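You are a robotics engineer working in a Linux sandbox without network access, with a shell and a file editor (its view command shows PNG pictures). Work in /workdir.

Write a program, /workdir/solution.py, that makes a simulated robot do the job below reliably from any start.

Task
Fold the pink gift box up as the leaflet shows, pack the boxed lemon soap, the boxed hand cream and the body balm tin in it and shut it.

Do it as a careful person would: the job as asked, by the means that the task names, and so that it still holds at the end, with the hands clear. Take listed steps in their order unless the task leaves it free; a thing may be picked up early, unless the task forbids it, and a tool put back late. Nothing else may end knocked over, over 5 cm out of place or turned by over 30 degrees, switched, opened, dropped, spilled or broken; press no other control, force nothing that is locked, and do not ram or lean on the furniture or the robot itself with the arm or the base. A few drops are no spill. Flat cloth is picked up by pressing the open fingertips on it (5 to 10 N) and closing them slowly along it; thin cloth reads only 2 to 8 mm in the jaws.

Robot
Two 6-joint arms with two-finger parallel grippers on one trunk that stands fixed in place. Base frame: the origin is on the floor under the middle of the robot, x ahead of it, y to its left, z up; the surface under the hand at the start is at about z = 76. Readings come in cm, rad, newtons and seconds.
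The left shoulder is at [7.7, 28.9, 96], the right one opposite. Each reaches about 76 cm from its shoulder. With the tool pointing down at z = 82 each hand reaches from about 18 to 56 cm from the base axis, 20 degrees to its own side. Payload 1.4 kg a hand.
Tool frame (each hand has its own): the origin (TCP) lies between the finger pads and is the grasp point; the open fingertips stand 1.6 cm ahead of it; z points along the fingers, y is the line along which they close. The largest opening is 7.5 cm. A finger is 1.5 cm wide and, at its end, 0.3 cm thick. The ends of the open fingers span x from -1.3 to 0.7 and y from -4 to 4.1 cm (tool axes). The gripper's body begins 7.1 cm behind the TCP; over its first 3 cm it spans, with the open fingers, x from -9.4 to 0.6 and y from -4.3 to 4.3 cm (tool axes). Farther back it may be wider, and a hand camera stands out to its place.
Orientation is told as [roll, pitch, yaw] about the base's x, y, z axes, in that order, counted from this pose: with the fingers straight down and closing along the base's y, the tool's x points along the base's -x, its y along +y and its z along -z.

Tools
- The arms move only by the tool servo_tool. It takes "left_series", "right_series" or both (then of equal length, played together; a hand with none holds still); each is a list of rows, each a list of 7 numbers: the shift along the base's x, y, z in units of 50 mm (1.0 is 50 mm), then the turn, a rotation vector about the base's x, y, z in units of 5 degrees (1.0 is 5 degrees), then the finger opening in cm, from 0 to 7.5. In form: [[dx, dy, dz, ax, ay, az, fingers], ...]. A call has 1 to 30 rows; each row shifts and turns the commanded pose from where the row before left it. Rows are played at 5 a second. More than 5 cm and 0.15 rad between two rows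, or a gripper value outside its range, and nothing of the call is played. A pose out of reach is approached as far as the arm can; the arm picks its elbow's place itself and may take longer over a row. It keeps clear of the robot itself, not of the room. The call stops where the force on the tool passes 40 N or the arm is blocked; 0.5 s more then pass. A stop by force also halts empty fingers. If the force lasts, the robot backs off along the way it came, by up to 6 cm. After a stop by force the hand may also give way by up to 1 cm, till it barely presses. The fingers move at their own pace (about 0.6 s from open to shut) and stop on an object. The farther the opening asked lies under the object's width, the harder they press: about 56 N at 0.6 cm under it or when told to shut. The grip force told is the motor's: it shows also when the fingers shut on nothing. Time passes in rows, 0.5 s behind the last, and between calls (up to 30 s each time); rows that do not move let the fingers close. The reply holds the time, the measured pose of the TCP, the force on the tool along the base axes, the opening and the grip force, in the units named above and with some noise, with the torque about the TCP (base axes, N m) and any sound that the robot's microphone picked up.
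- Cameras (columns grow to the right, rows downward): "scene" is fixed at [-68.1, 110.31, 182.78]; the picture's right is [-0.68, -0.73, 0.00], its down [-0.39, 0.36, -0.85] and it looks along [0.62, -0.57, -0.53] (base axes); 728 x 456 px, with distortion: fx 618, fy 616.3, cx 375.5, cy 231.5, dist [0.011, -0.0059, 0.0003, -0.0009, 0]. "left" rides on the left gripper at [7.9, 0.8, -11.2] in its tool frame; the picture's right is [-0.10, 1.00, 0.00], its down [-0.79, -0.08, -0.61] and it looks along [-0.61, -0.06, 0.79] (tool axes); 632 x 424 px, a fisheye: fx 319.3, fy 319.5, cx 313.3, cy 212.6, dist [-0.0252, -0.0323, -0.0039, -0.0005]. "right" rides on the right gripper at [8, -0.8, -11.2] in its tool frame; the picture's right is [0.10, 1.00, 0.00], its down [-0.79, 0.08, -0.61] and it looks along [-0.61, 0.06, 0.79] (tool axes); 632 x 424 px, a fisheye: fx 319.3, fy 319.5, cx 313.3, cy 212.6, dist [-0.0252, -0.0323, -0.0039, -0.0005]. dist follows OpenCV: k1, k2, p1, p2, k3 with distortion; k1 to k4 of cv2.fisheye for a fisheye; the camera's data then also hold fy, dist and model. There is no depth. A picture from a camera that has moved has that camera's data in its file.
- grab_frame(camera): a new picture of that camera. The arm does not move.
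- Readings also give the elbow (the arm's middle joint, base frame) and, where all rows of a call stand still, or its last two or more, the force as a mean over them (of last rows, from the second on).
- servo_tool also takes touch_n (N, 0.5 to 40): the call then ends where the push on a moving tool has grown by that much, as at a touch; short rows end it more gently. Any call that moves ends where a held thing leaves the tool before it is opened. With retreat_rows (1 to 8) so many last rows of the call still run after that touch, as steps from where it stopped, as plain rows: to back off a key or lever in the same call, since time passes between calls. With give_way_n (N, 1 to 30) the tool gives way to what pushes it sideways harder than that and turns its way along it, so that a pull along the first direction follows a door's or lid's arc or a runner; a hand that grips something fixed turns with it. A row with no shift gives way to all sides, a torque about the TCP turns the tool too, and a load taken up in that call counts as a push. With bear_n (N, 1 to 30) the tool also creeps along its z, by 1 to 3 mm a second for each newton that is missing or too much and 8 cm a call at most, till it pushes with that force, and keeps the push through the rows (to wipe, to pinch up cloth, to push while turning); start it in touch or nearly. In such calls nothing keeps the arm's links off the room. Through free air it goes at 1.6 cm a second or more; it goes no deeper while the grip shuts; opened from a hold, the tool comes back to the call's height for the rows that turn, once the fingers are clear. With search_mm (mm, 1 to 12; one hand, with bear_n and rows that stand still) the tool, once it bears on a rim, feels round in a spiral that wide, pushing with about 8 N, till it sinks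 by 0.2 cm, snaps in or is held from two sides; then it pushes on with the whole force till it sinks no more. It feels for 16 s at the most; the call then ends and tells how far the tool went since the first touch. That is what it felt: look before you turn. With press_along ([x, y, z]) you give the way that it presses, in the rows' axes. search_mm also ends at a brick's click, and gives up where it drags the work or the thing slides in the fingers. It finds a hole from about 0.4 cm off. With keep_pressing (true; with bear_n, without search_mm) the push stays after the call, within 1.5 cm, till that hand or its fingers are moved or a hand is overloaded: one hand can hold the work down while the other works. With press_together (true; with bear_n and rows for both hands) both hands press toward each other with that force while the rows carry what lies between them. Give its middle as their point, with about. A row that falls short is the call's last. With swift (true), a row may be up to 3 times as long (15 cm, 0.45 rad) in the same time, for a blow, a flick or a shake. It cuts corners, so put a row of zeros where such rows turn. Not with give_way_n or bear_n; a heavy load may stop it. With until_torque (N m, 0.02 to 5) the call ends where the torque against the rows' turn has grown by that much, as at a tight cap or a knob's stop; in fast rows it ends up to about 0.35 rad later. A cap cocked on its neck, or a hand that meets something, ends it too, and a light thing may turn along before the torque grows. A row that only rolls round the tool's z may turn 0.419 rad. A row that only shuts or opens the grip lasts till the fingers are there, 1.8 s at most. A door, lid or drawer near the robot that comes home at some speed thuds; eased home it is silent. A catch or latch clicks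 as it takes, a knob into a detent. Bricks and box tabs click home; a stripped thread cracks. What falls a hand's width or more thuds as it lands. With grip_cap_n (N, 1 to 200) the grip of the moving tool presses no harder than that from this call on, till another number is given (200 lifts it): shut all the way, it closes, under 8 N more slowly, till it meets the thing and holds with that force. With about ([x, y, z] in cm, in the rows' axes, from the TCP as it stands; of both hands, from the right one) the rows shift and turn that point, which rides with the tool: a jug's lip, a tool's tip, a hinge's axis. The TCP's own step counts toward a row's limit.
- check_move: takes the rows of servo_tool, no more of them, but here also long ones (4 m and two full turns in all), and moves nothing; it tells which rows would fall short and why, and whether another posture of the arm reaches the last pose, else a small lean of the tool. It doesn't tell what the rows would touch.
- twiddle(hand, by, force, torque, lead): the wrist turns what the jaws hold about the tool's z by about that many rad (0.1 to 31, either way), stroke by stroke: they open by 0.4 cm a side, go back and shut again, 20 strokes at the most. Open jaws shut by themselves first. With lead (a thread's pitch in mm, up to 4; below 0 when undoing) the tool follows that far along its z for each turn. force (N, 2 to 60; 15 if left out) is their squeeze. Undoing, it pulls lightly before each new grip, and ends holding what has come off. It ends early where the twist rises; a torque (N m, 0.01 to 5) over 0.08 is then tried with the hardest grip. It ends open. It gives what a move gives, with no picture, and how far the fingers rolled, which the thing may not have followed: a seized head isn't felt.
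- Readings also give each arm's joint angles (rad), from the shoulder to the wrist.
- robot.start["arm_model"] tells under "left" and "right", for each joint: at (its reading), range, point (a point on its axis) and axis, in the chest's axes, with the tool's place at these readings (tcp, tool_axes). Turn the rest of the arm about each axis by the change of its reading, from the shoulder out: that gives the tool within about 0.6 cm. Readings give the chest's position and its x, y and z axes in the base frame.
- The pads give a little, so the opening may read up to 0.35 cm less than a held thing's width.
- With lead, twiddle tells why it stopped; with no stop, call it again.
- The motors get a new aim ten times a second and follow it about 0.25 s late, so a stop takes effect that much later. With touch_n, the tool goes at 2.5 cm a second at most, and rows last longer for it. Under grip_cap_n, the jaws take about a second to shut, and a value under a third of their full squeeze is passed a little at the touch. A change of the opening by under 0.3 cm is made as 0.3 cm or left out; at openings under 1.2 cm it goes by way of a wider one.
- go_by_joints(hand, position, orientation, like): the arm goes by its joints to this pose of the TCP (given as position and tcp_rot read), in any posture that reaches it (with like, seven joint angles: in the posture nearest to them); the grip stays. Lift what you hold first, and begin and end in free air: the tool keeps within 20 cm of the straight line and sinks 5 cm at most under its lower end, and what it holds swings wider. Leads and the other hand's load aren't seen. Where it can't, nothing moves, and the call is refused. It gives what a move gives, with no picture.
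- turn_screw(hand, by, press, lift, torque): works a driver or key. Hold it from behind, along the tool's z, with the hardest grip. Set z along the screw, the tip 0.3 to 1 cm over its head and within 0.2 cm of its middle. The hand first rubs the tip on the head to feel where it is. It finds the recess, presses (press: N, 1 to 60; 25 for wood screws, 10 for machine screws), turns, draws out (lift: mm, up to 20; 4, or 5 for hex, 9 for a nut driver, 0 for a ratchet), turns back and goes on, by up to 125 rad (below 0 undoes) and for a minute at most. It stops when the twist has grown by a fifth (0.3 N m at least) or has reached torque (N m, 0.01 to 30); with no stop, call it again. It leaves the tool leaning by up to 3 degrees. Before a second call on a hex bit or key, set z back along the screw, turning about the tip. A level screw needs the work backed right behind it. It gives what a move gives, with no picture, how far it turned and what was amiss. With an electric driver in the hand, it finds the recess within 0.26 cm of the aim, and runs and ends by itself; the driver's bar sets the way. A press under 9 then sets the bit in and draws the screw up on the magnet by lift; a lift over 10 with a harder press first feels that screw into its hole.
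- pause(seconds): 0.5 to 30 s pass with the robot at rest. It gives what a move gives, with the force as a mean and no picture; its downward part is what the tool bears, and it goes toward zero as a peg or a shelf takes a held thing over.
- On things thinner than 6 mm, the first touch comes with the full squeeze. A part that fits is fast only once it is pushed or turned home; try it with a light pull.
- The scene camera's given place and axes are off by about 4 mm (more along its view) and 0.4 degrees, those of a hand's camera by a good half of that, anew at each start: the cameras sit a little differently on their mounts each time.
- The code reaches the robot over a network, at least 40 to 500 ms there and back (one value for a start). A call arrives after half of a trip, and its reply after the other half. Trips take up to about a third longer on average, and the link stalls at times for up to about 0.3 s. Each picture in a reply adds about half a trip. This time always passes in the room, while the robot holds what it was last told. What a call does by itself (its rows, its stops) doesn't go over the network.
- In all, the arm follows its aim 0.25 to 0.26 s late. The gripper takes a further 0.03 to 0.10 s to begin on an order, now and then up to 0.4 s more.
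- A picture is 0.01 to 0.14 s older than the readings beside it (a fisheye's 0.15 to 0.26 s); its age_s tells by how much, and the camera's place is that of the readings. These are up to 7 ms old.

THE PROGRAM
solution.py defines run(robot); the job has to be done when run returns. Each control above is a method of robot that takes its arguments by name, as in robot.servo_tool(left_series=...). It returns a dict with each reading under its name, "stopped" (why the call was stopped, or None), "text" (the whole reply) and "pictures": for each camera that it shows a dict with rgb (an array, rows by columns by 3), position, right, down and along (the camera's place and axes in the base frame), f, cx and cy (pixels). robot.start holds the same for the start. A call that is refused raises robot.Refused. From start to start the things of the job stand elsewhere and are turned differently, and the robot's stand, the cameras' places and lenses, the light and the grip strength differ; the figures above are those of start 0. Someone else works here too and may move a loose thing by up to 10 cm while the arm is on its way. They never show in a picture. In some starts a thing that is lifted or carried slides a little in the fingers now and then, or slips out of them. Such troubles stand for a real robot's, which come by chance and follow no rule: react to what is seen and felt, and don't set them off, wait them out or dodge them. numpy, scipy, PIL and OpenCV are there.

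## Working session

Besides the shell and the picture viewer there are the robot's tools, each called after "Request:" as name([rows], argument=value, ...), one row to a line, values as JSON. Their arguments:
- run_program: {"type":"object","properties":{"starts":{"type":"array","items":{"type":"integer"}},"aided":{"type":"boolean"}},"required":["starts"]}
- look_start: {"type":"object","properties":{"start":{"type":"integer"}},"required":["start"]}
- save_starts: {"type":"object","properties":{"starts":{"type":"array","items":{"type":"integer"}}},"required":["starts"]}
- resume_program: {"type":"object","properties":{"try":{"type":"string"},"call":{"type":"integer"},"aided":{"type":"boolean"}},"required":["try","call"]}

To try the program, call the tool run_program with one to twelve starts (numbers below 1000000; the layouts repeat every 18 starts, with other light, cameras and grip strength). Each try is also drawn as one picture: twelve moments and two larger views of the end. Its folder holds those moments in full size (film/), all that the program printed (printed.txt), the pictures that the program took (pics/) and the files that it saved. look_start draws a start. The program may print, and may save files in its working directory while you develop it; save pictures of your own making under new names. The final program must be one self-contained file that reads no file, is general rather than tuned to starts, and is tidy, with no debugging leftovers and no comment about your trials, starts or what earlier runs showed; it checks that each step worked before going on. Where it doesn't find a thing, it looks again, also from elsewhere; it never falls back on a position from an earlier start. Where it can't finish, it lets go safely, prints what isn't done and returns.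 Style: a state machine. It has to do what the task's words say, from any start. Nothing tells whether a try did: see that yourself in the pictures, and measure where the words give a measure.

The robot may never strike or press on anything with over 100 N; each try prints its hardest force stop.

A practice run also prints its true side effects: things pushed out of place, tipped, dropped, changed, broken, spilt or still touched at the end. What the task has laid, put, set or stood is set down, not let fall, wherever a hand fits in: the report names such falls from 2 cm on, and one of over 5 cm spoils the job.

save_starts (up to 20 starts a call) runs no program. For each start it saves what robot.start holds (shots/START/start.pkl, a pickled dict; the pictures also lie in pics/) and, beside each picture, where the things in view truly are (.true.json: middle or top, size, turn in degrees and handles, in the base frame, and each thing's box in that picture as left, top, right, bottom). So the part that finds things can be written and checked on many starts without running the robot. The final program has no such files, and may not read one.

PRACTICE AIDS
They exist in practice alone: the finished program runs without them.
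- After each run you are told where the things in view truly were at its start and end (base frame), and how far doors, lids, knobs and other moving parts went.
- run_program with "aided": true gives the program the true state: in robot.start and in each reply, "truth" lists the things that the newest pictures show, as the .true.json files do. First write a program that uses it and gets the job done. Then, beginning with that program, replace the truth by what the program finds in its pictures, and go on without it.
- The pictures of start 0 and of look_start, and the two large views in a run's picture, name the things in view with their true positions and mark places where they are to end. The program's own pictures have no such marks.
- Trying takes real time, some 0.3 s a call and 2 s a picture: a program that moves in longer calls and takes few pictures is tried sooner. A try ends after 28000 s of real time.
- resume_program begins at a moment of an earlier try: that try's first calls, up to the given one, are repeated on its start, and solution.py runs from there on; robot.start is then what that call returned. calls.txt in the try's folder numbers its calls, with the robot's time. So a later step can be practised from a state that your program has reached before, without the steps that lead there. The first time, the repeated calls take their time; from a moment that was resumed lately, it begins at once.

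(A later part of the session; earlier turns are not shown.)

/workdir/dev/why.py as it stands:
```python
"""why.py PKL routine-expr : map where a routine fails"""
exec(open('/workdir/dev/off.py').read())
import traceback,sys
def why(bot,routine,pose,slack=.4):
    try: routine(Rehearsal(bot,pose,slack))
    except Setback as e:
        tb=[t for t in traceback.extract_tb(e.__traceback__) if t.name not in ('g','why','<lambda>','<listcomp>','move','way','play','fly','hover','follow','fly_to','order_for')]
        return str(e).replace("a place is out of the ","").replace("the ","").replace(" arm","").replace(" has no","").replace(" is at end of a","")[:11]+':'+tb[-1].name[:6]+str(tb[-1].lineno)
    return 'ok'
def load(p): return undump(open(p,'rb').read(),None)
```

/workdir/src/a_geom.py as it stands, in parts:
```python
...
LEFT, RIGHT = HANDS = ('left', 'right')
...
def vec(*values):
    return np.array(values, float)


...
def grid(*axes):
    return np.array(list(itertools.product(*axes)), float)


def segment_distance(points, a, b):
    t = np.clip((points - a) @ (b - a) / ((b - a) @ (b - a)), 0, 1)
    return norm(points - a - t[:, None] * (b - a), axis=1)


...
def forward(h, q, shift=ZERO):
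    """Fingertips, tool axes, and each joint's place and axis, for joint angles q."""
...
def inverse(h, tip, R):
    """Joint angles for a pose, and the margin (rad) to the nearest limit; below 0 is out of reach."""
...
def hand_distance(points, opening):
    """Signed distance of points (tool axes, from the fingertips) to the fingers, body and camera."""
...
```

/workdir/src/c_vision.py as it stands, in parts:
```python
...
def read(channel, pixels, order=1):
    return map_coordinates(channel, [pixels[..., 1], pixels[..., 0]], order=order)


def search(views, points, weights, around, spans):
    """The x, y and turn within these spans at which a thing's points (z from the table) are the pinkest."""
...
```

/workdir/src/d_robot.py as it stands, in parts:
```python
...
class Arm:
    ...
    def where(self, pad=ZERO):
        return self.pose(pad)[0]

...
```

```bash
cd /workdir; python3 - <<'E'
import pickle,re,numpy as np
np.set_printoptions(precision=2,suppress=True,linewidth=200)
d=pickle.load(open('runs/059_start7/plate.pkl','rb'))
print(len(d))
for R,y,z,o,t in d[:60]:
    m=re.search(r'row (\d+)[^\n]*',t)
    print(R[:,2],R[:,0],y,z,o,m and m.group(0)[:70])
E
```

```text
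120
[-0.32  0.12 -0.94] [-0.89 -0.38  0.25] 1.313181877396664 76.11831452010486 4.5 row 6, 7, 8, 9, 10, 11, 12, 13, 14, 15, 16, 17, 18, 19, 20, 21, 22, 23
[-0.   -0.75 -0.66] [ 0.08  0.66 -0.75] 3.8391528908241206 80.53513108674807 7.5 row 21, 22, 23, 24, 25, 26, 27, 28, 29 (row 21: the arm would meet the
[-0.18 -0.39 -0.9 ] [-0.43 -0.79  0.43] 0.8684857018368426 74.34041697247164 0.0 row 25, 26, 27, 28, 29 (row 25: the arm would meet the robot's body; s
[ 0.13 -0.55 -0.83] [-0.47  0.7  -0.54] 13.57621839562725 77.85190974431634 0.0 row 20, 21, 22, 23, 24, 25, 26, 27, 28, 29 (row 20: the arm would meet
[-0.01 -0.55 -0.83] [-0.55 -0.69  0.46] 13.338359090754917 74.60652008775126 7.5 row 23, 24, 25, 26, 27, 28, 29 (row 23: the arm would meet the robot's
[ 0.05 -0.06 -1.  ] [ 0.33  0.94 -0.04] 12.18054950539986 79.13003301053041 4.5 row 15, 16, 17, 18, 19, 20, 21, 22, 23, 24, 25, 26, 27, 28, 29 (row 15
[-0.05 -0.72 -0.69] [-0.08  0.69 -0.72] 10.757922446574447 79.41328169139375 0.0 row 21, 22, 23, 24, 25, 26, 27, 28, 29 (row 21: the arm would meet the
[ 0.21 -0.33 -0.92] [ 0.27  0.92 -0.27] 8.566664569447912 78.10888884466533 4.5 row 13, 14, 15, 16, 17, 18, 19, 20, 21, 22, 23, 24, 25, 26, 27, 28, 29
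[ 0.1  -0.05 -0.99] [-0.27  0.96 -0.07] 9.65201154495966 74.91616259020135 0.0 row 19, 20, 21, 22, 23, 24, 25, 26, 27, 28, 29 (row 19: the arm would 
[ 0.23  0.03 -0.97] [0.34 0.93 0.11] 2.3820138258933845 81.76537096416581 0.0 row 1, 2, 3, 4, 5, 6, 7, 8, 9, 10, 11, 12, 13, 14, 15, 16, 17, 18, 19,
[ 0.19  0.14 -0.97] [-0.97 -0.12 -0.21] 2.6086725403854043 74.50524830421178 0.0 row 1, 2, 3, 4, 5, 6, 7, 8, 9, 10, 11, 12, 13, 14, 15, 16, 17, 18, 19,
[ 0.07 -0.58 -0.81] [-0.88  0.35 -0.32] -3.3431556626347687 80.68516998896254 7.5 row 6, 7, 8, 9, 10, 11, 12, 13, 14, 15, 16, 17, 18, 19, 20, 21, 22, 23
[ 0.16 -0.64 -0.75] [-0.26  0.7  -0.66] -1.0317603357467853 76.75146996496642 7.5 row 19, 20, 21, 22, 23, 24, 25, 26, 27, 28, 29 (row 19: the arm would 
[-0.08 -0.76 -0.64] [ 0.18  0.62 -0.76] 1.2661539130370159 75.62494712750102 7.5 row 19, 20, 21, 22, 23, 24, 25, 26, 27, 28, 29 (row 19: the arm would 
[ 0.17 -0.49 -0.85] [-0.71  0.54 -0.46] -3.681468527475425 78.43669289668456 7.5 row 1, 2, 3, 4, 5, 6, 7, 8, 9, 10, 11, 12, 13, 14, 15, 16, 17, 18, 19,
[-0.16 -0.71 -0.68] [-0.73 -0.37  0.57] 8.78882771596917 75.57803118996736 7.5 row 28, 29 (row 28: the arm would meet the robot's body; short by 0.4 
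[-0.13 -0.42 -0.9 ] [ 0.26  0.86 -0.44] 2.030437186962475 79.6498424636196 7.5 row 4, 5, 6, 7, 8, 9, 10, 11, 12, 13, 14, 15, 16, 17, 18, 19, 20, 21, 
[ 0.12 -0.47 -0.87] [-0.23  0.84 -0.49] 0.08939053318014523 77.48396309344484 4.5 row 1, 2, 3, 4, 5, 6, 7, 8, 9, 10, 11, 12, 13, 14, 15, 16, 17, 18, 19,
[-0.18 -0.52 -0.84] [ 0.14  0.83 -0.54] 4.687393757564944 76.13047858819938 0.0 row 22, 23, 24, 25, 26, 27, 28, 29 (row 22: the arm would meet the rob
[ 0.18 -0.08 -0.98] [-0.22  0.97 -0.12] 12.18922965776008 78.96987730523756 7.5 row 18, 19, 20, 21, 22, 23, 24, 25, 26, 27, 28, 29 (row 18: the arm wo
[-0.34 -0.35 -0.87] [-0.75  0.66  0.03] -5.080681453970681 75.12830995340335 7.5 row 1, 2, 3, 4, 5, 6, 7, 8, 9, 10, 11, 12, 13, 14, 15, 16, 17, 18, 19,
[-0.2  -0.07 -0.98] [-0.85  0.51  0.14] -4.720943485844324 78.25629523162254 4.5 row 1, 2, 3, 4, 5, 6, 7, 8, 9, 10, 11, 12, 13, 14, 15, 16, 17, 18, 19,
[-0.2   0.01 -0.98] [ 0.09  1.   -0.  ] 8.138990143621474 74.2446033251548 7.5 row 1, 2, 3, 4, 5, 6, 7, 8, 9, 10, 11, 12, 13, 14, 15, 16, 17, 18, 19,
[-0.02 -0.52 -0.85] [-0.18  0.84 -0.51] 12.700552128561839 76.95556421052429 4.5 row 21, 22, 23, 24, 25, 26, 27, 28, 29 (row 21: the arm would meet the
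[ 0.14 -0.48 -0.87] [-0.9   0.31 -0.31] 0.3815938644479253 79.41513589505604 0.0 row 26, 27, 28, 29 (row 26: the arm would meet the robot's body; short
[-0.38 -0.35 -0.85] [-0.15  0.94 -0.32] -1.7197649667172739 82.71598413446888 4.5 row 1, 2, 3, 4, 5, 6, 7, 8, 9, 10, 11, 12, 13, 14, 15, 16, 17, 18, 19,
[-0.27  0.07 -0.96] [-0.96  0.05  0.27] -1.3228036148107654 73.16827284680213 7.5 row 1, 2, 3, 4, 5, 6, 7, 8, 9, 10, 11, 12, 13, 14, 15, 16, 17, 18, 19,
[ 0.22 -0.24 -0.95] [-0.94  0.2  -0.27] 5.866990619756521 81.06035707527124 7.5 row 28, 29 (row 28: the arm would meet the robot's body; short by 0.7 
[-0.37 -0.39 -0.84] [-0.36  0.9  -0.26] 2.495628124021689 76.71854569870106 4.5 row 26, 27, 28, 29 (row 26: the arm would meet the robot's body; short
[ 0.   -0.45 -0.89] [-0.86 -0.46  0.23] 5.313004964105318 80.9165620559034 0.0 row 26, 27, 28, 29 (row 26: the arm would meet the robot's body; short
[ 0.03 -0.54 -0.84] [-0.18  0.82 -0.54] -2.4721132802362007 80.82760467926168 7.5 row 1, 2, 3, 4, 5, 6, 7, 8, 9, 10, 11, 12, 13, 14, 15, 16, 17, 18, 19,
[-0.01 -0.06 -1.  ] [-0.92 -0.39  0.04] 5.454754068180073 78.2922280763036 0.0 row 28, 29 (row 28: the arm would meet the robot's body; short by 0.8 
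[ 0.09 -0.27 -0.96] [-0.95  0.26 -0.16] 12.944643911976065 74.58555033986713 0.0 row 13, 14, 15, 16, 17, 18, 19, 20, 21, 22, 23, 24, 25, 26, 27, 28, 29
[-0.32 -0.12 -0.94] [-0.64 -0.71  0.3 ] -5.049052547320768 75.76313014095153 0.0 row 3, 4, 5, 6, 7, 8, 9, 10, 11, 12, 13, 14, 15, 16, 17, 18, 19, 20, 2
[-0.27 -0.31 -0.91] [ 0.19  0.91 -0.36] 13.060476079577821 77.5103888617139 0.0 row 23, 24, 25, 26, 27, 28, 29 (row 23: the arm would meet the robot's
[ 0.09  0.01 -1.  ] [-0.26  0.97 -0.01] -7.502409964485939 82.38751828479884 7.5 row 1, 2, 3, 4, 5, 6, 7, 8, 9, 10, 11, 12, 13, 14, 15, 16, 17, 18, 19,
[-0.34 -0.24 -0.91] [ 0.03  0.96 -0.27] -2.1845259590888393 75.60364222348109 0.0 row 1, 2, 3, 4, 5, 6, 7, 8, 9, 10, 11, 12, 13, 14, 15, 16, 17, 18, 19,
[ 0.14 -0.19 -0.97] [-0.91 -0.41 -0.05] -7.25099718988894 79.06508090641262 0.0 row 1, 2, 3, 4, 5, 6, 7, 8, 9, 10, 11, 12, 13, 14, 15, 16, 17, 18, 19,
[-0.28 -0.45 -0.85] [-0.29  0.88 -0.37] -6.199124064300674 73.19834145469937 4.5 row 1, 2, 3, 4, 5, 6, 7, 8, 9, 10, 11, 12, 13, 14, 15, 16, 17, 18, 19,
[-0.07  0.05 -1.  ] [0.08 1.   0.05] -7.52779472190179 76.16658442174014 0.0 row 1, 2, 3, 4, 5, 6, 7, 8, 9, 10, 11, 12, 13, 14, 15, 16, 17, 18, 19,
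[-0.17  0.04 -0.98] [-0.62  0.77  0.14] -6.1950098676563154 77.1875301731404 0.0 row 1, 2, 3, 4, 5, 6, 7, 8, 9, 10, 11, 12, 13, 14, 15, 16, 17, 18, 19,
[-0.25 -0.68 -0.69] [-0.88  0.46 -0.14] -5.974042754839444 77.65933241164264 7.5 row 22, 23, 24, 25, 26, 27, 28, 29 (row 22: the arm would meet the rob
[-0.2  -0.75 -0.63] [-0.38  0.65 -0.65] 13.21814948352786 73.6556315241842 7.5 row 24, 25, 26, 27, 28, 29 (row 24: the arm would meet the robot's bod
[-0.16 -0.08 -0.98] [-0.39  0.92 -0.01] -4.343486356954634 73.65398965361666 4.5 row 1, 2, 3, 4, 5, 6, 7, 8, 9, 10, 11, 12, 13, 14, 15, 16, 17, 18, 19,
[ 0.   -0.34 -0.94] [-0.74  0.63 -0.23] 4.665513527460169 77.24463584632078 0.0 row 24, 25, 26, 27, 28, 29 (row 24: the arm would meet the robot's bod
[ 0.15 -0.73 -0.67] [-0.97  0.03 -0.25] 4.330921760132782 76.85587257230057 7.5 row 9, 10, 11, 12, 13, 14, 15, 16, 17, 18, 19, 20, 21, 22, 23, 24, 25,
[-0.2  -0.67 -0.72] [ 0.2   0.69 -0.69] -7.939562752741389 82.83749929273287 0.0 row 1, 2, 3, 4, 5, 6, 7, 8, 9, 10, 11, 12, 13, 14, 15, 16, 17, 18, 19,
[ 0.05 -0.73 -0.68] [ 0.42  0.63 -0.65] -6.2412648766213845 73.68409635541722 4.5 row 13, 14, 15, 16, 17, 18, 19, 20, 21, 22, 23, 24, 25, 26, 27, 28, 29
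[ 0.16 -0.56 -0.81] [-0.99 -0.06 -0.16] 10.138607166942613 75.83171056569466 0.0 row 9, 10, 11, 12, 13, 14, 15, 16, 17, 18, 19, 20, 21, 22, 23, 24, 25,
[ 0.2  -0.   -0.98] [0.31 0.95 0.06] 5.792855968596179 74.77825783567106 7.5 row 1, 2, 3, 4, 5, 6, 7, 8, 9, 10, 11, 12, 13, 14, 15, 16, 17, 18, 19,
[-0.05 -0.32 -0.95] [ 0.21  0.92 -0.32] 3.9051031726925913 77.79033515398187 0.0 row 3, 4, 5, 6, 7, 8, 9, 10, 11, 12, 13, 14, 15, 16, 17, 18, 19, 20, 2
[-0.22  0.08 -0.97] [-0.83  0.51  0.23] -1.3189508352191348 78.1515530358959 0.0 row 1, 2, 3, 4, 5, 6, 7, 8, 9, 10, 11, 12, 13, 14, 15, 16, 17, 18, 19,
[-0.14 -0.22 -0.97] [-0.02  0.98 -0.22] -7.186886643984671 77.9845958262295 0.0 row 1, 2, 3, 4, 5, 6, 7, 8, 9, 10, 11, 12, 13, 14, 15, 16, 17, 18, 19,
[ 0.21 -0.02 -0.98] [-0.9   0.38 -0.2 ] 6.61682290533372 82.23983125287562 7.5 row 1, 2, 3, 4, 5, 6, 7, 8, 9, 10, 11, 12, 13, 14, 15, 16, 17, 18, 19,
[-0.09 -0.21 -0.97] [-1.    0.05  0.08] 6.864917935320603 76.81137532404044 0.0 None
[-0.01 -0.41 -0.91] [-0.61  0.72 -0.32] 13.248218656775094 74.22525650769 0.0 row 21, 22, 23, 24, 25, 26, 27, 28, 29 (row 21: the arm would meet the
[-0.15  0.12 -0.98] [-0.27  0.95  0.15] 13.54913740293349 81.12447100552842 7.5 row 25, 26, 27, 28, 29 (row 25: the arm would meet the robot's body; s
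[-0.13 -0.23 -0.97] [-0.99  0.02  0.13] -5.789609625484901 75.5021973366796 0.0 row 1, 2, 3, 4, 5, 6, 7, 8, 9, 10, 11, 12, 13, 14, 15, 16, 17, 18, 19,
[-0.13  0.16 -0.98] [-0.1   0.98  0.17] -1.4040580663681128 77.05988772148898 4.5 row 1, 2, 3, 4, 5, 6, 7, 8, 9, 10, 11, 12, 13, 14, 15, 16, 17, 18, 19,
[-0.18 -0.54 -0.82] [-0.09  0.84 -0.53] 13.158208459518285 82.47155789244238 7.5 row 25, 26, 27, 28, 29 (row 25: the arm would meet the robot's body; s
```

```bash
cd /workdir; cat > /tmp/p.py <<'E'
exec(open('/workdir/dev/off.py').read())
import re
d=pickle.load(open('/workdir/runs/059_start7/plate.pkl','rb'))
print(d[1][4]); print(d[0][4])
face=grid([16.4],np.arange(-42,42.1,.25),np.arange(80,85.01,.25)); top=grid(np.arange(8,16.4,.25),np.arange(-42,42.1,.25),[85]); P=np.vstack([face,top])
rows=[]
for R,y,z,o,t in d:
    m=re.search(r"row (\d+): the arm would meet the robot's body",t)
    if not m or int(m.group(1))==1: continue
    k=int(m.group(1)); x=32-.5*(k-1)+.25
    tip=vec(x,y,z); loc=(P-tip)@R; dist=hand_distance(loc,o); i=dist.argmin()
    q=inverse(LEFT,tip,R)[0]; fr=forward(LEFT,q); PP=fr[2]
    rows.append((dist[i],*loc[i],o,segment_distance(P,PP[3],PP[4]).min(),segment_distance(P,PP[2],PP[3]).min(),P[i][2]))
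rows=np.array(rows); rows=rows[rows[:,3].argsort()]
np.set_printoptions(precision=1,suppress=True,threshold=9999)
print(rows)
E
python3 /tmp/p.py
```

```text
left hand would fall short: row 21, 22, 23, 24, 25, 26, 27, 28, 29 (row 21: the arm would meet the robot's body; short by 0.7 cm and 0.0 rad; no clear posture reaches the last pose from here)
left hand would fall short: row 6, 7, 8, 9, 10, 11, 12, 13, 14, 15, 16, 17, 18, 19, 20, 21, 22, 23, 24, 25, 26, 27, 28, 29 (row 6: the arm would meet the other arm; short by 0.4 cm and 0.0 rad; no clear posture reaches the last pose from here; it does with the tool turned by [-0.227, -0.105, 0.07] rad about the base axes)
[[ -0.8   9.9  -1.8 -16.    7.5   9.7  14.2  82.2]
 [ -2.    8.8  -0.5 -15.    7.5  10.7  12.3  81. ]
 [ -2.3   8.5  -0.3 -14.6   0.    9.8  15.   83.5]
 [ -2.1   8.7  -0.5 -14.5   7.5  11.1  15.4  83.5]
 [ -1.8   8.9  -0.8 -14.5   4.5  12.7  17.4  85. ]
 [ -1.1   9.7  -1.4 -14.3   7.5  14.1  14.8  85. ]
 [ -2.1   8.7  -0.5 -14.2   0.   12.   17.4  85. ]
 [ -1.    9.8   1.5 -14.2   0.   14.7  16.8  85. ]
 [ -1.9   8.9  -0.7 -13.9   0.   11.4  16.2  84.2]
 [ -1.6   9.1  -1.  -13.2   4.5  14.2  17.7  84.8]
 [ -1.5   9.2  -1.1 -12.9   0.   14.3  16.6  81.8]
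 [ -1.6   9.2  -0.4 -12.9   0.   14.4  17.   85. ]
 [ -1.4   9.4   1.  -12.7   0.   14.7  18.6  85. ]
 [ -1.3   9.5  -0.5 -12.7   0.   15.   17.9  85. ]
 [ -1.2   9.6  -0.1 -12.6   7.5  14.9  17.   85. ]
 [ -1.3   9.5  -0.1 -12.6   0.   14.8  16.2  85. ]
 [ -0.6  10.    2.  -12.    0.   14.5  20.1  85. ]
 [ -0.6   2.    2.  -11.9   4.5   7.5  11.5  85. ]
 [ -0.6   4.    2.  -11.9   7.5   8.6  11.1  85. ]
 [ -0.4  10.4  -1.4 -11.7   4.5  15.2  19.6  85. ]
 [ -0.3  10.4   2.2 -11.6   0.    9.8  16.   85. ]
 [ -0.2  10.5   2.1 -11.5   4.5  13.6  19.5  85. ]
 [ -0.2  10.6   2.4 -11.5   0.   12.9  18.7  85. ]
 [ -0.   10.7   2.3 -11.3   0.   12.6  18.4  85. ]
 [  0.4  10.8  -2.9 -11.2   0.   10.5  16.8  85. ]
 [  0.3  -9.4  -4.7 -10.9   7.5   7.1  13.3  82.8]
 [  1.4  11.2  -3.9 -10.8   4.5  14.3  19.4  84.8]
 [  1.5 -10.   -5.8  -9.9   4.5   8.2  10.3  85. ]
 [  1.5  -9.5  -6.1  -8.1   4.5  10.   15.   85. ]
 [ -0.1   0.9   5.3  -7.8   7.5   8.   12.1  80. ]
 [ -0.2   0.7   5.8  -7.7   7.5  10.2  15.3  82.5]
 [  1.2   1.1   5.6  -7.5   0.    8.9  13.1  83.2]
 [  1.8   1.   -6.2  -7.5   0.   12.4  17.6  84.5]
 [  1.    1.2   5.3  -7.5   0.    9.9  14.   81.5]
 [  0.    1.   -6.1  -7.3   7.5  13.4  20.1  85. ]
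 [ -0.    1.   -6.   -7.1   7.5  10.2  14.1  80. ]
 [ -0.2  -0.2  -5.9  -7.    7.5  12.3  17.   85. ]
 [ -0.2   0.8  -5.9  -7.    7.5  10.   14.2  80.8]
 [  1.8  -7.9  -6.1  -6.9   0.   10.   14.1  85. ]
 [  1.7   1.2  -5.9  -6.9   0.   14.   20.1  85. ]
 [ -0.2   0.7  -5.8  -6.9   7.5   9.1  12.5  80. ]
 [  1.8  -4.9  -6.1  -6.9   0.   11.9  17.2  85. ]
 [  0.6   1.6   2.5  -6.8   0.   13.2  19.9  85. ]
 [  1.4   1.3  -5.9  -6.8   4.5  12.1  17.6  82.8]
 [  0.2  -7.3  -6.2  -6.8   7.5   9.5  12.5  85. ]
 [  1.5  -1.2  -6.   -6.7   4.5  13.2  19.2  85. ]
 [  1.7  -9.5  -6.2  -6.6   4.5  12.1  18.2  85. ]
 [  1.2   0.8   5.1  -6.6   0.   13.3  19.   85. ]
 [  2.    1.7  -5.5  -6.2   0.   14.3  20.2  85. ]
 [  2.1  -5.7  -5.9  -6.2   0.   13.1  19.2  85. ]
 [  1.7  -9.8   5.1  -6.    0.   14.3  21.1  85. ]
 [  1.7  -9.2  -5.8  -5.9   4.5  14.1  20.8  85. ]
 [ -0.5   0.4  -5.1  -5.9   7.5  12.9  18.9  85. ]
 [  2.6  -2.5  -6.3  -5.9   0.   14.   20.3  85. ]
 [  2.4   0.9  -6.1  -5.9   0.   14.2  21.1  85. ]
 [  2.3   1.2  -5.7  -5.8   0.   14.7  21.1  85. ]
 [  1.6  -7.2  -5.7  -5.4   4.5  12.8  18.7  85. ]
 [  0.1  -3.9  -4.9  -3.8   7.5  13.9  20.   85. ]
 [ -0.3   0.5  -4.3  -3.5   7.5  14.8  21.6  85. ]
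 [ -0.1   0.9  -4.3  -3.3   7.5  15.5  22.4  85. ]
 [ -0.1   0.1   3.9  -0.3   7.5  13.7  19.7  80. ]
 [ -0.1   0.4  -3.9  -0.2   7.5  16.7  23.1  83.2]
 [  1.2   1.7  -0.7   0.1   0.   17.7  24.3  83. ]
 [  1.    1.3  -3.4   0.1   4.5  16.6  22.7  84. ]]
```

```bash
cd /workdir; sed -i 's/dist=hand_distance(loc,o)/dist=hand_distance(loc,7.5)/' /tmp/p.py; python3 /tmp/p.py | tail -42; ./dev/lg 58 5 0 60; ./dev/lg 58 12 50 100; ./dev/lg 58 3 60 120
```

```text
 [  0.3  -9.4  -4.7 -10.9   7.5   7.1  13.3  82.8]
 [  0.    0.9  -6.1  -8.    0.   10.5  16.8  82.2]
 [  0.2  -9.3  -6.2  -7.9   4.5   8.2  10.3  83. ]
 [ -0.1   0.9   5.3  -7.8   7.5   8.   12.1  80. ]
 [ -0.2   0.7   5.8  -7.7   7.5  10.2  15.3  82.5]
 [  0.1  -9.2  -6.1  -7.6   4.5  10.   15.   84.5]
 [  0.    1.   -6.1  -7.3   7.5  13.4  20.1  85. ]
 [  0.1   1.   -6.2  -7.2   0.   12.4  17.6  84.2]
 [ -0.    1.   -6.   -7.1   7.5  10.2  14.1  80. ]
 [ -0.1   0.8  -6.   -7.1   4.5  12.1  17.6  83.2]
 [ -0.6   0.3   5.4  -7.    0.   13.2  19.9  85. ]
 [ -0.2  -0.2  -5.9  -7.    7.5  12.3  17.   85. ]
 [ -0.5   0.5   5.5  -7.    0.    9.9  14.   80.8]
 [ -0.2   0.8  -5.9  -7.    7.5  10.   14.2  80.8]
 [ -0.4   0.6   5.6  -7.    0.    8.9  13.1  82.5]
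 [  0.1  -0.8  -6.1  -6.9   4.5  13.2  19.2  85. ]
 [ -0.3   0.7  -5.7  -6.9   0.   12.9  18.7  85. ]
 [ -0.2   0.7  -5.8  -6.9   7.5   9.1  12.5  80. ]
 [ -0.1   0.9  -5.9  -6.8   0.   14.   20.1  85. ]
 [  0.3  -9.   -6.3  -6.8   4.5  12.1  18.2  85. ]
 [  0.2  -7.3  -6.2  -6.8   7.5   9.5  12.5  85. ]
 [ -0.4   0.6   5.4  -6.8   0.   13.3  19.   85. ]
 [  0.1  -8.1  -6.1  -6.8   0.   10.   14.1  85. ]
 [  0.5  -8.3  -6.1  -6.    4.5  14.1  20.8  85. ]
 [ -0.5   0.4  -5.1  -5.9   7.5  12.9  18.9  85. ]
 [  0.5   0.9  -6.1  -5.9   0.   14.2  21.1  85. ]
 [ -0.   -7.1  -5.5  -5.8   0.   13.1  19.2  85. ]
 [  0.2   0.9  -5.7  -5.7   0.   14.7  21.1  85. ]
 [  0.1   0.9  -5.6  -5.6   0.   14.3  20.2  85. ]
 [  0.   -7.   -5.5  -5.6   0.   11.9  17.2  85. ]
 [  0.3  -7.   -5.7  -5.5   4.5  12.8  18.7  85. ]
 [  0.2  -5.7  -5.4  -4.8   0.   14.   20.3  85. ]
 [ -0.2   0.8  -4.7  -4.7   0.   12.6  18.4  85. ]
 [  0.1  -3.9  -4.9  -3.8   7.5  13.9  20.   85. ]
 [ -0.3   0.5  -4.3  -3.5   7.5  14.8  21.6  85. ]
 [ -0.1   0.9  -4.3  -3.3   7.5  15.5  22.4  85. ]
 [  0.1   0.8  -4.3  -1.7   4.5  14.3  19.4  80. ]
 [ -0.1   0.1   3.9  -0.3   7.5  13.7  19.7  80. ]
 [ -0.1   0.4  -3.9  -0.2   7.5  16.7  23.1  83.2]
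 [ -0.    0.7  -3.9  -0.2   0.   17.7  24.3  83.8]
 [ -0.1   0.6  -3.9  -0.1   4.5  16.6  22.7  84.8]
 [  0.   -0.5   4.1  -0.1   0.   14.3  21.1  82.2]]
## SURVEY @0 t0  [35.7 -5.3  2. ]
  look@0 l 209/213 s1 e[-0.   0.1  0.9]? 
  look@0 r 184/186 s4 e[0.1 0.2 0.5]? 
  look@2 l 72/73 s1 e[0.  0.2 1.1] 
  leaflet (array([33.3, 22.1]), array([37.6, 63.9]))
  look@5 l 141/143 s3 e[0.  0.2 0.4] 
  look@7 l 84/93 s1 e[0.  0.2 0.5] 
  look@9 l 160/170 s3 e[0.1 0.1 0.4] 
  look@12 r 145/146 s2 e[0.1 0.1 0.5] 
  look@14 r 118/123 s3 e[-0.   0.1  0.3] 
  look@16 r 139/151 s1 e[-0.   0.   0.3] 
  good hand cream [ 56.5 -14.1  76.9  81.8] [56.5, -13.8, 78.3] -98.0 0
  good body balm tin [ 54.3 -26.5  77.   -9.1] [54.4, -26.2, 78.2] -100.0 0
  good lemon soap [58.9 -0.3 76.8 82.9] [58.9, 0.0, 78.3] -98.0 0
## SIDES @16 t50  [35.7 -5.3  2. ]
> loosen_side -1 @16 t50
  look@19 l 84/102 s7 e[-0.1 -0.   0.2] 
  TEXT 25 left hand out of reach, approached as far as the arm can: row 1 (row 1: the arm would meet the robot's body; short by 1.
Setback: the left arm fell short.
## RECOVER @25 t68  [35.7 -5.3  2. ]
  TEXT 28 left hand out of reach, approached as far as the arm can: row 1 (row 1: the arm would meet the robot's body; short by 0.
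While letting go: the left arm fell short.
  look@32 r 167/171 s0 e[-0.2  0.1  0.3] 
  look@35 l 141/146 s3 e[-0.2 -0.   0.1] 
## SIDES @35 t90  [35.7 -5.3  2. ]
> loosen_side -1 @35 t90
  look@37 l 91/104 s2 e[-0.2 -0.1  0.1] 
  TEXT 39 left hand out of reach, approached as far as the arm can: row 2 (row 2: the arm would meet the robot's body; short by 0.
Setback: the left arm fell short.
## RECOVER @39 t97  [35.7 -5.3  2. ]
  look@45 r 168/171 s0 e[-0.2  0.   0.2] 
  look@48 l 142/148 s1 e[-0.1 -0.1  0. ] 
## SIDES @48 t119  [35.7 -5.3  2. ]
> loosen_side -1 @48 t119
  look@50 l 88/106 s1 e[-0.2 -0.1  0. ] 
  TEXT 55 left hand out of reach, approached as far as the arm can: row 3 (row 3: the arm would meet the robot's body; short by 1.
Setback: the left arm fell short.
## RECOVER @55 t129  [35.7 -5.3  2. ]
  TEXT 58 left hand out of reach, approached as far as the arm can: row 1 (row 1: the arm would meet the robot's body; short by 1.
While letting go: the left arm fell short.
  TEXT 59 left hand out of reach, approached as far as the arm can: row 1 (row 1: the arm would meet the robot's body; short by 1.
While letting go: the left arm fell short.
  look@57 r 102/106 s6 e[ 0.1  0.2 -0.4] 
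  = Fs50 [ 33.7  -4.7 -23. ]
> crease_side 1 @57 t129
  look@59 r 77/82 s1 e[ 0.1  0.2 -0.4] 
  look@69 r 56/84 s0 e[ 0.1  0.2 -0.3] Ffe0/-36 Fbe-0/-36
  = Fs82 Ffe-36 Fbe-36 [ 33.7  -4.7 -23. ]
> carry_box 1 [37.5 -8.  -5. ] @69 t152
  look@73 r 84/104 s4 e[ 0.2 -0.1 -0.1] Ffe0/-36 Fbe-0/-36
  look@83 r 130/151 s9 e[-0.5 -0.2 -0.6] Fs84/89 Ffe0/-36 Fbe-0/-36
  = Fs89 Ffe-36 Fbe-36 [37.1 -7.6 -4. ]
> loosen_side -1 @83 t174
  look@86 l 63/97 s1 e[-0.4 -0.3 -0.8] Fs84/89 Ffe0/-36
  TEXT 90 left hand out of reach, approached as far as the arm can: row 4 (row 4: the arm would meet the robot's body; short by 0.
Setback: the left arm fell short.
## RECOVER @90 t190 Fs89 Ffe-36 Fbe-36? [37.1 -7.6 -4. ]
  TEXT 93 left hand out of reach, approached as far as the arm can: row 3 (row 3: the arm would meet the robot's body; short by 0.
While letting go: the left arm fell short.
  look@98 r 135/160 s1 e[ 0.   0.2 -0.1] Ffe0/-36 Fbe-0/-36
  look@60 r 76/85 s8 e[-0.2  0.1 -0.8] Fs10/6
  = Fs6 [30.6 -4.9 23. ]
> lift_side 1 @60 t141
  look@63 l 155/164 s3 e[-0.3  0.  -0.6] 
  look@66 r 99/108 s2 e[-0.3  0.  -0.5] 
  look@81 r 91/102 s14 e[-0.2  0.2 -0.5] 
  = Fs59 [30.2 -5.5 20. ]
> crease_side 1 @81 t180
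  look@83 r 81/81 s0 e[-0.2  0.2 -0.4] 
  look@93 r 54/81 s2 e[-0.2  0.1 -0.5] Ffe-0/-38 Fbe-0/-38
  = Fs93 Ffe-38 Fbe-38 [30.2 -5.5 20. ]
> carry_box 1 [37.5 -8.   0. ] @93 t205
  look@97 r 122/157 s4 e[ 0.  -0.1 -0.6] Ffe-0/-38 Fbe-0/-38
  look@107 r 140/181 s7 e[-0.6 -0.2  0.3] Fs92/89 Ffe-0/-31 Fbe-0/-38
  = Fs89 Ffe-31 Fbe-38 [37.6 -7.4  0. ]
> loosen_side -1 @107 t232
  look@110 l 66/96 s8 e[-0.4 -0.4 -0.1] Ffe-0/-31
```

```bash
cd /workdir; W=260 ./dev/lg 58 0 297 345 | head -50; sed -n 316,318p runs/058_start0/calls.txt | cut -c1-400; cat dev/mock2.py | head -80
```

```text
  look@297 l 158/197 s4 e[-0.2 -0.   0. ] wt22/10 iw34/45
  = fw26 wt10 iw45 Fs91 Ffe87 Fbe85 Ns85 Nfe87 Nbe86 [ 30.4 -10.9  -5. ]
> roll_front @297 t700
  look@299 l 260/273 s1 e[-0.2  0.   0.1] wt21/10 iw36/45
  TEXT 316 stopped in row 2 (left hand): the held thing left the tool; the commanded pose is now the measured one
Setback: stopped in row 2 (left hand): the held thing left the tool; the commanded pose is now the measured one.
## RECOVER @316 t730 fw90 wt22 iw120 Fs90 Ffe90 Fbe85 Ns85 Nfe90 Nbe86 [ 30.2 -10.5  -5. ]
  look@324 r 11/158 s14 BAD e[  2.4 -24.3  -6.9] fw24/87 wt21/16 iw36/114
  TEXT 326 heard: thud
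  TEXT 326 stopped in row 3 (left hand): the held thing left the tool; the commanded pose is now the measured one
Setback: stopped in row 3 (left hand): the held thing left the tool; the commanded pose is now the measured one.
  look@330 r 35/185 s16 BAD e[  2.3 -21.4  -9.9] fw24/50 wt21/10 iw36/74
  look@333 l 47/231 s11 BAD e[  2.3 -21.4  -9.9] iw36/74
  look@336 r 132/164 s23 e[-0.1 -0.1 -0.7] fw27/50 wt22/10 iw37/74
  look@339 l 275/294 s15 e[-0.1  0.  -0.7] fw47/50 wt35/10 iw52/74
## FRONT_WALL @339 t784 fw50 wt10 iw74 Fs90 Ffe88 Fbe85 Ns85 Nfe88 Nbe86 [27.9 10.5  5. ]
> carry_box -1 [ 31. -15.   5.] @339 t784
  look@341 l 120/155 s2 e[-0.1 -0.  -0.7] fw47/50 wt35/10 iw52/74
  TEXT 342 left hand out of reach, approached as far as the arm can: row 1 (row 1: the arm would meet the robot's body; short by 1.7 cm and 0.0 rad)
Setback: the left arm fell short.
## RECOVER @342 t792 fw50 wt10 iw74 Fs90 Ffe88 Fbe85 Ns85 Nfe88 Nbe86 [27.9 10.5  5. ]
316 729.8 s servo_tool
317 730.9 s servo_tool
318 732.5 s servo_tool
"""kinematic dry run with rendered-free looks: perfect arm, the belief is taken as true"""
import sys,runpy,pickle,os,numpy as np,json,glob
from scipy.spatial.transform import Rotation as Rot
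os.makedirs('/tmp/mock',exist_ok=True); os.chdir('/tmp/mock'); G=runpy.run_path('/workdir/solution.py')['run'].__globals__
globals().update({k:v for k,v in G.items() if not k.startswith('__')})
class M:
    class Refused(Exception): pass
    def __init__(s,n):
        s.start=st=pickle.load(open(f'/workdir/shots/{n}/start.pkl','rb')); s.n=0; s.rows=0
        s.c={h:(np.array(st[h+'_position']),Rot.from_euler('xyz',st[h+'_tcp_rot']).as_matrix()@DOWN) for h in HANDS}; s.g={h:7.5 for h in HANDS}
        if G['BLOB']:
            j=undump(base64.b64decode(G['BLOB'][0]),None)
            for a in j.bot.arms: p,R,*_=forward(a.name,a.order); s.c[a.name]=p-R@TIP,R; s.g[a.name]=a.opening
        s.c0={h:(np.array(st[h+'_position']),Rot.from_euler('xyz',st[h+'_tcp_rot']).as_matrix()@DOWN) for h in HANDS}
    def rep(s):
        r={'stopped':None,'text':'','time':s.rows*.2+s.n*.7,'pictures':{}}
        for h,(p,R) in s.c.items():
            r[h+'_position']=list(p); r[h+'_tcp_rot']=list(Rot.from_matrix(R@DOWN).as_euler('xyz')); r[h+'_contact_force']=np.zeros(3); r[h+'_grip_width']=max(s.g[h],getattr(s,'w',.2))
        return r
    def servo_tool(s,**k):
        s.n+=1; s.rows+=max(len(k.get(h+'_series',[])) for h in HANDS)
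        for h in HANDS:
            assert len(k.get(h+'_series',[]))<=30
            for row in k.get(h+'_series',[]):
                row=np.array(row); assert norm(row[:3])<=1 and norm(row[3:6])*5<=8.59 and 0<=row[6]<=7.5,row
                p,R=s.c[h]; s.c[h]=(p+5*row[:3],turn(rad(5*row[3:6]))@R); s.g[h]=row[6]
        return s.rep()
    def check_move(s,**k): return {'text':'ok'}
    def pause(s,seconds): s.rows+=seconds*5; return s.rep()
    def grab_frame(s,camera):
        pic=dict(s.start['pictures'][camera]); pic['mock']=True
        if camera!=SCENE:
            (p0,R0),(p,R)=s.c0[camera],s.c[camera]; T=R@R0.T; pic['position']=p+T@(pic['position']-p0)
            for k in ('right','down','along'): pic[k]=T@pic[k]
        return {'pictures':{camera:pic}}
real=G['_look']
def fake(self,view,*g,**kw):
    if not view.picture.get('mock'): return real(self,view,*g,**kw)
    f=Fit.__new__(Fit); b=self.belief; e=Edges(view,b.box); f.found=f.expected=e.carried.sum(0); f.sound=len(e.point)>=20; f.surprise=0; f.share=1
    if f.sound: J=e.slopes(view,b.state); b.cov=np.linalg.inv(np.linalg.inv(b.cov)+J.T@J/EDGE_NOISE**2)
    return f
G['MOCK']=True; G['_look']=fake; G['fit_seat']=lambda p,s:(np.zeros(6),np.eye(6)*1e-6)
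if os.path.exists('/workdir/dev/mock_extra.py'): exec(open('/workdir/dev/mock_extra.py').read())
for n in map(int,sys.argv[1:]):
    so=sys.stdout; sys.stdout=open(f'/tmp/mock/out{n}','w'); e='ok'
    try: G['run'](M(n))
    except Exception as x:
        import traceback; tb=traceback.extract_tb(x.__traceback__); e=repr(x)+' '+' > '.join(f'{t.name}:{t.lineno}' for t in tb[2:])
    sys.stdout.close(); sys.stdout=so; print(n,e,os.popen(f"grep -E '!!|END|Stopped|Setback|While' /tmp/mock/out{n} | cut -c1-150 | head -8").read().strip())
```

```bash
cd /workdir; cat > /tmp/p.py <<'E'
exec(open('/workdir/dev/why.py').read())
for n in (297,316):
    j=load(f'/workdir/runs/058_start0/m{n}.pkl')
    for a in j.bot.arms: print(n,a.name,a.force,a.width,a.opening,a.hold,a.where())
E
python3 /tmp/p.py; grep -l "left the tool" runs/*/printed.txt runs/*/log.txt 2>/dev/null | head -20; grep -n "stopped" dev/lib[0-6].py | head
```

```text
297 left [ 1.4 -1.5  0.3] 5.04 5.0 None [-3.06 12.85 10.58]
297 right [-0.8 -1.5 26.4] 0.0 0.0 (0, -2) [-0.67 -2.57  0.39]
316 left [0.5 0.5 0. ] 2.12 2.1826663317735586 None [-2.82  7.99  3.87]
316 right [-1.4 -0.7  3.9] 0.0 0.0 (0, -2) [-0.55 -2.16  0.73]
runs/058_start0/log.txt
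dev/lib0.py:77:                if not l.startswith(('left_','right_','time','chest','left joints','right joints','stops so far','stopped in')): print('TEXT',l)
dev/lib0.py:79:            if 'out of reach' in s.r['text'] or s.r['stopped']:
dev/lib0.py:80:                print('STOP',s.r['stopped']); s.n+=1
```

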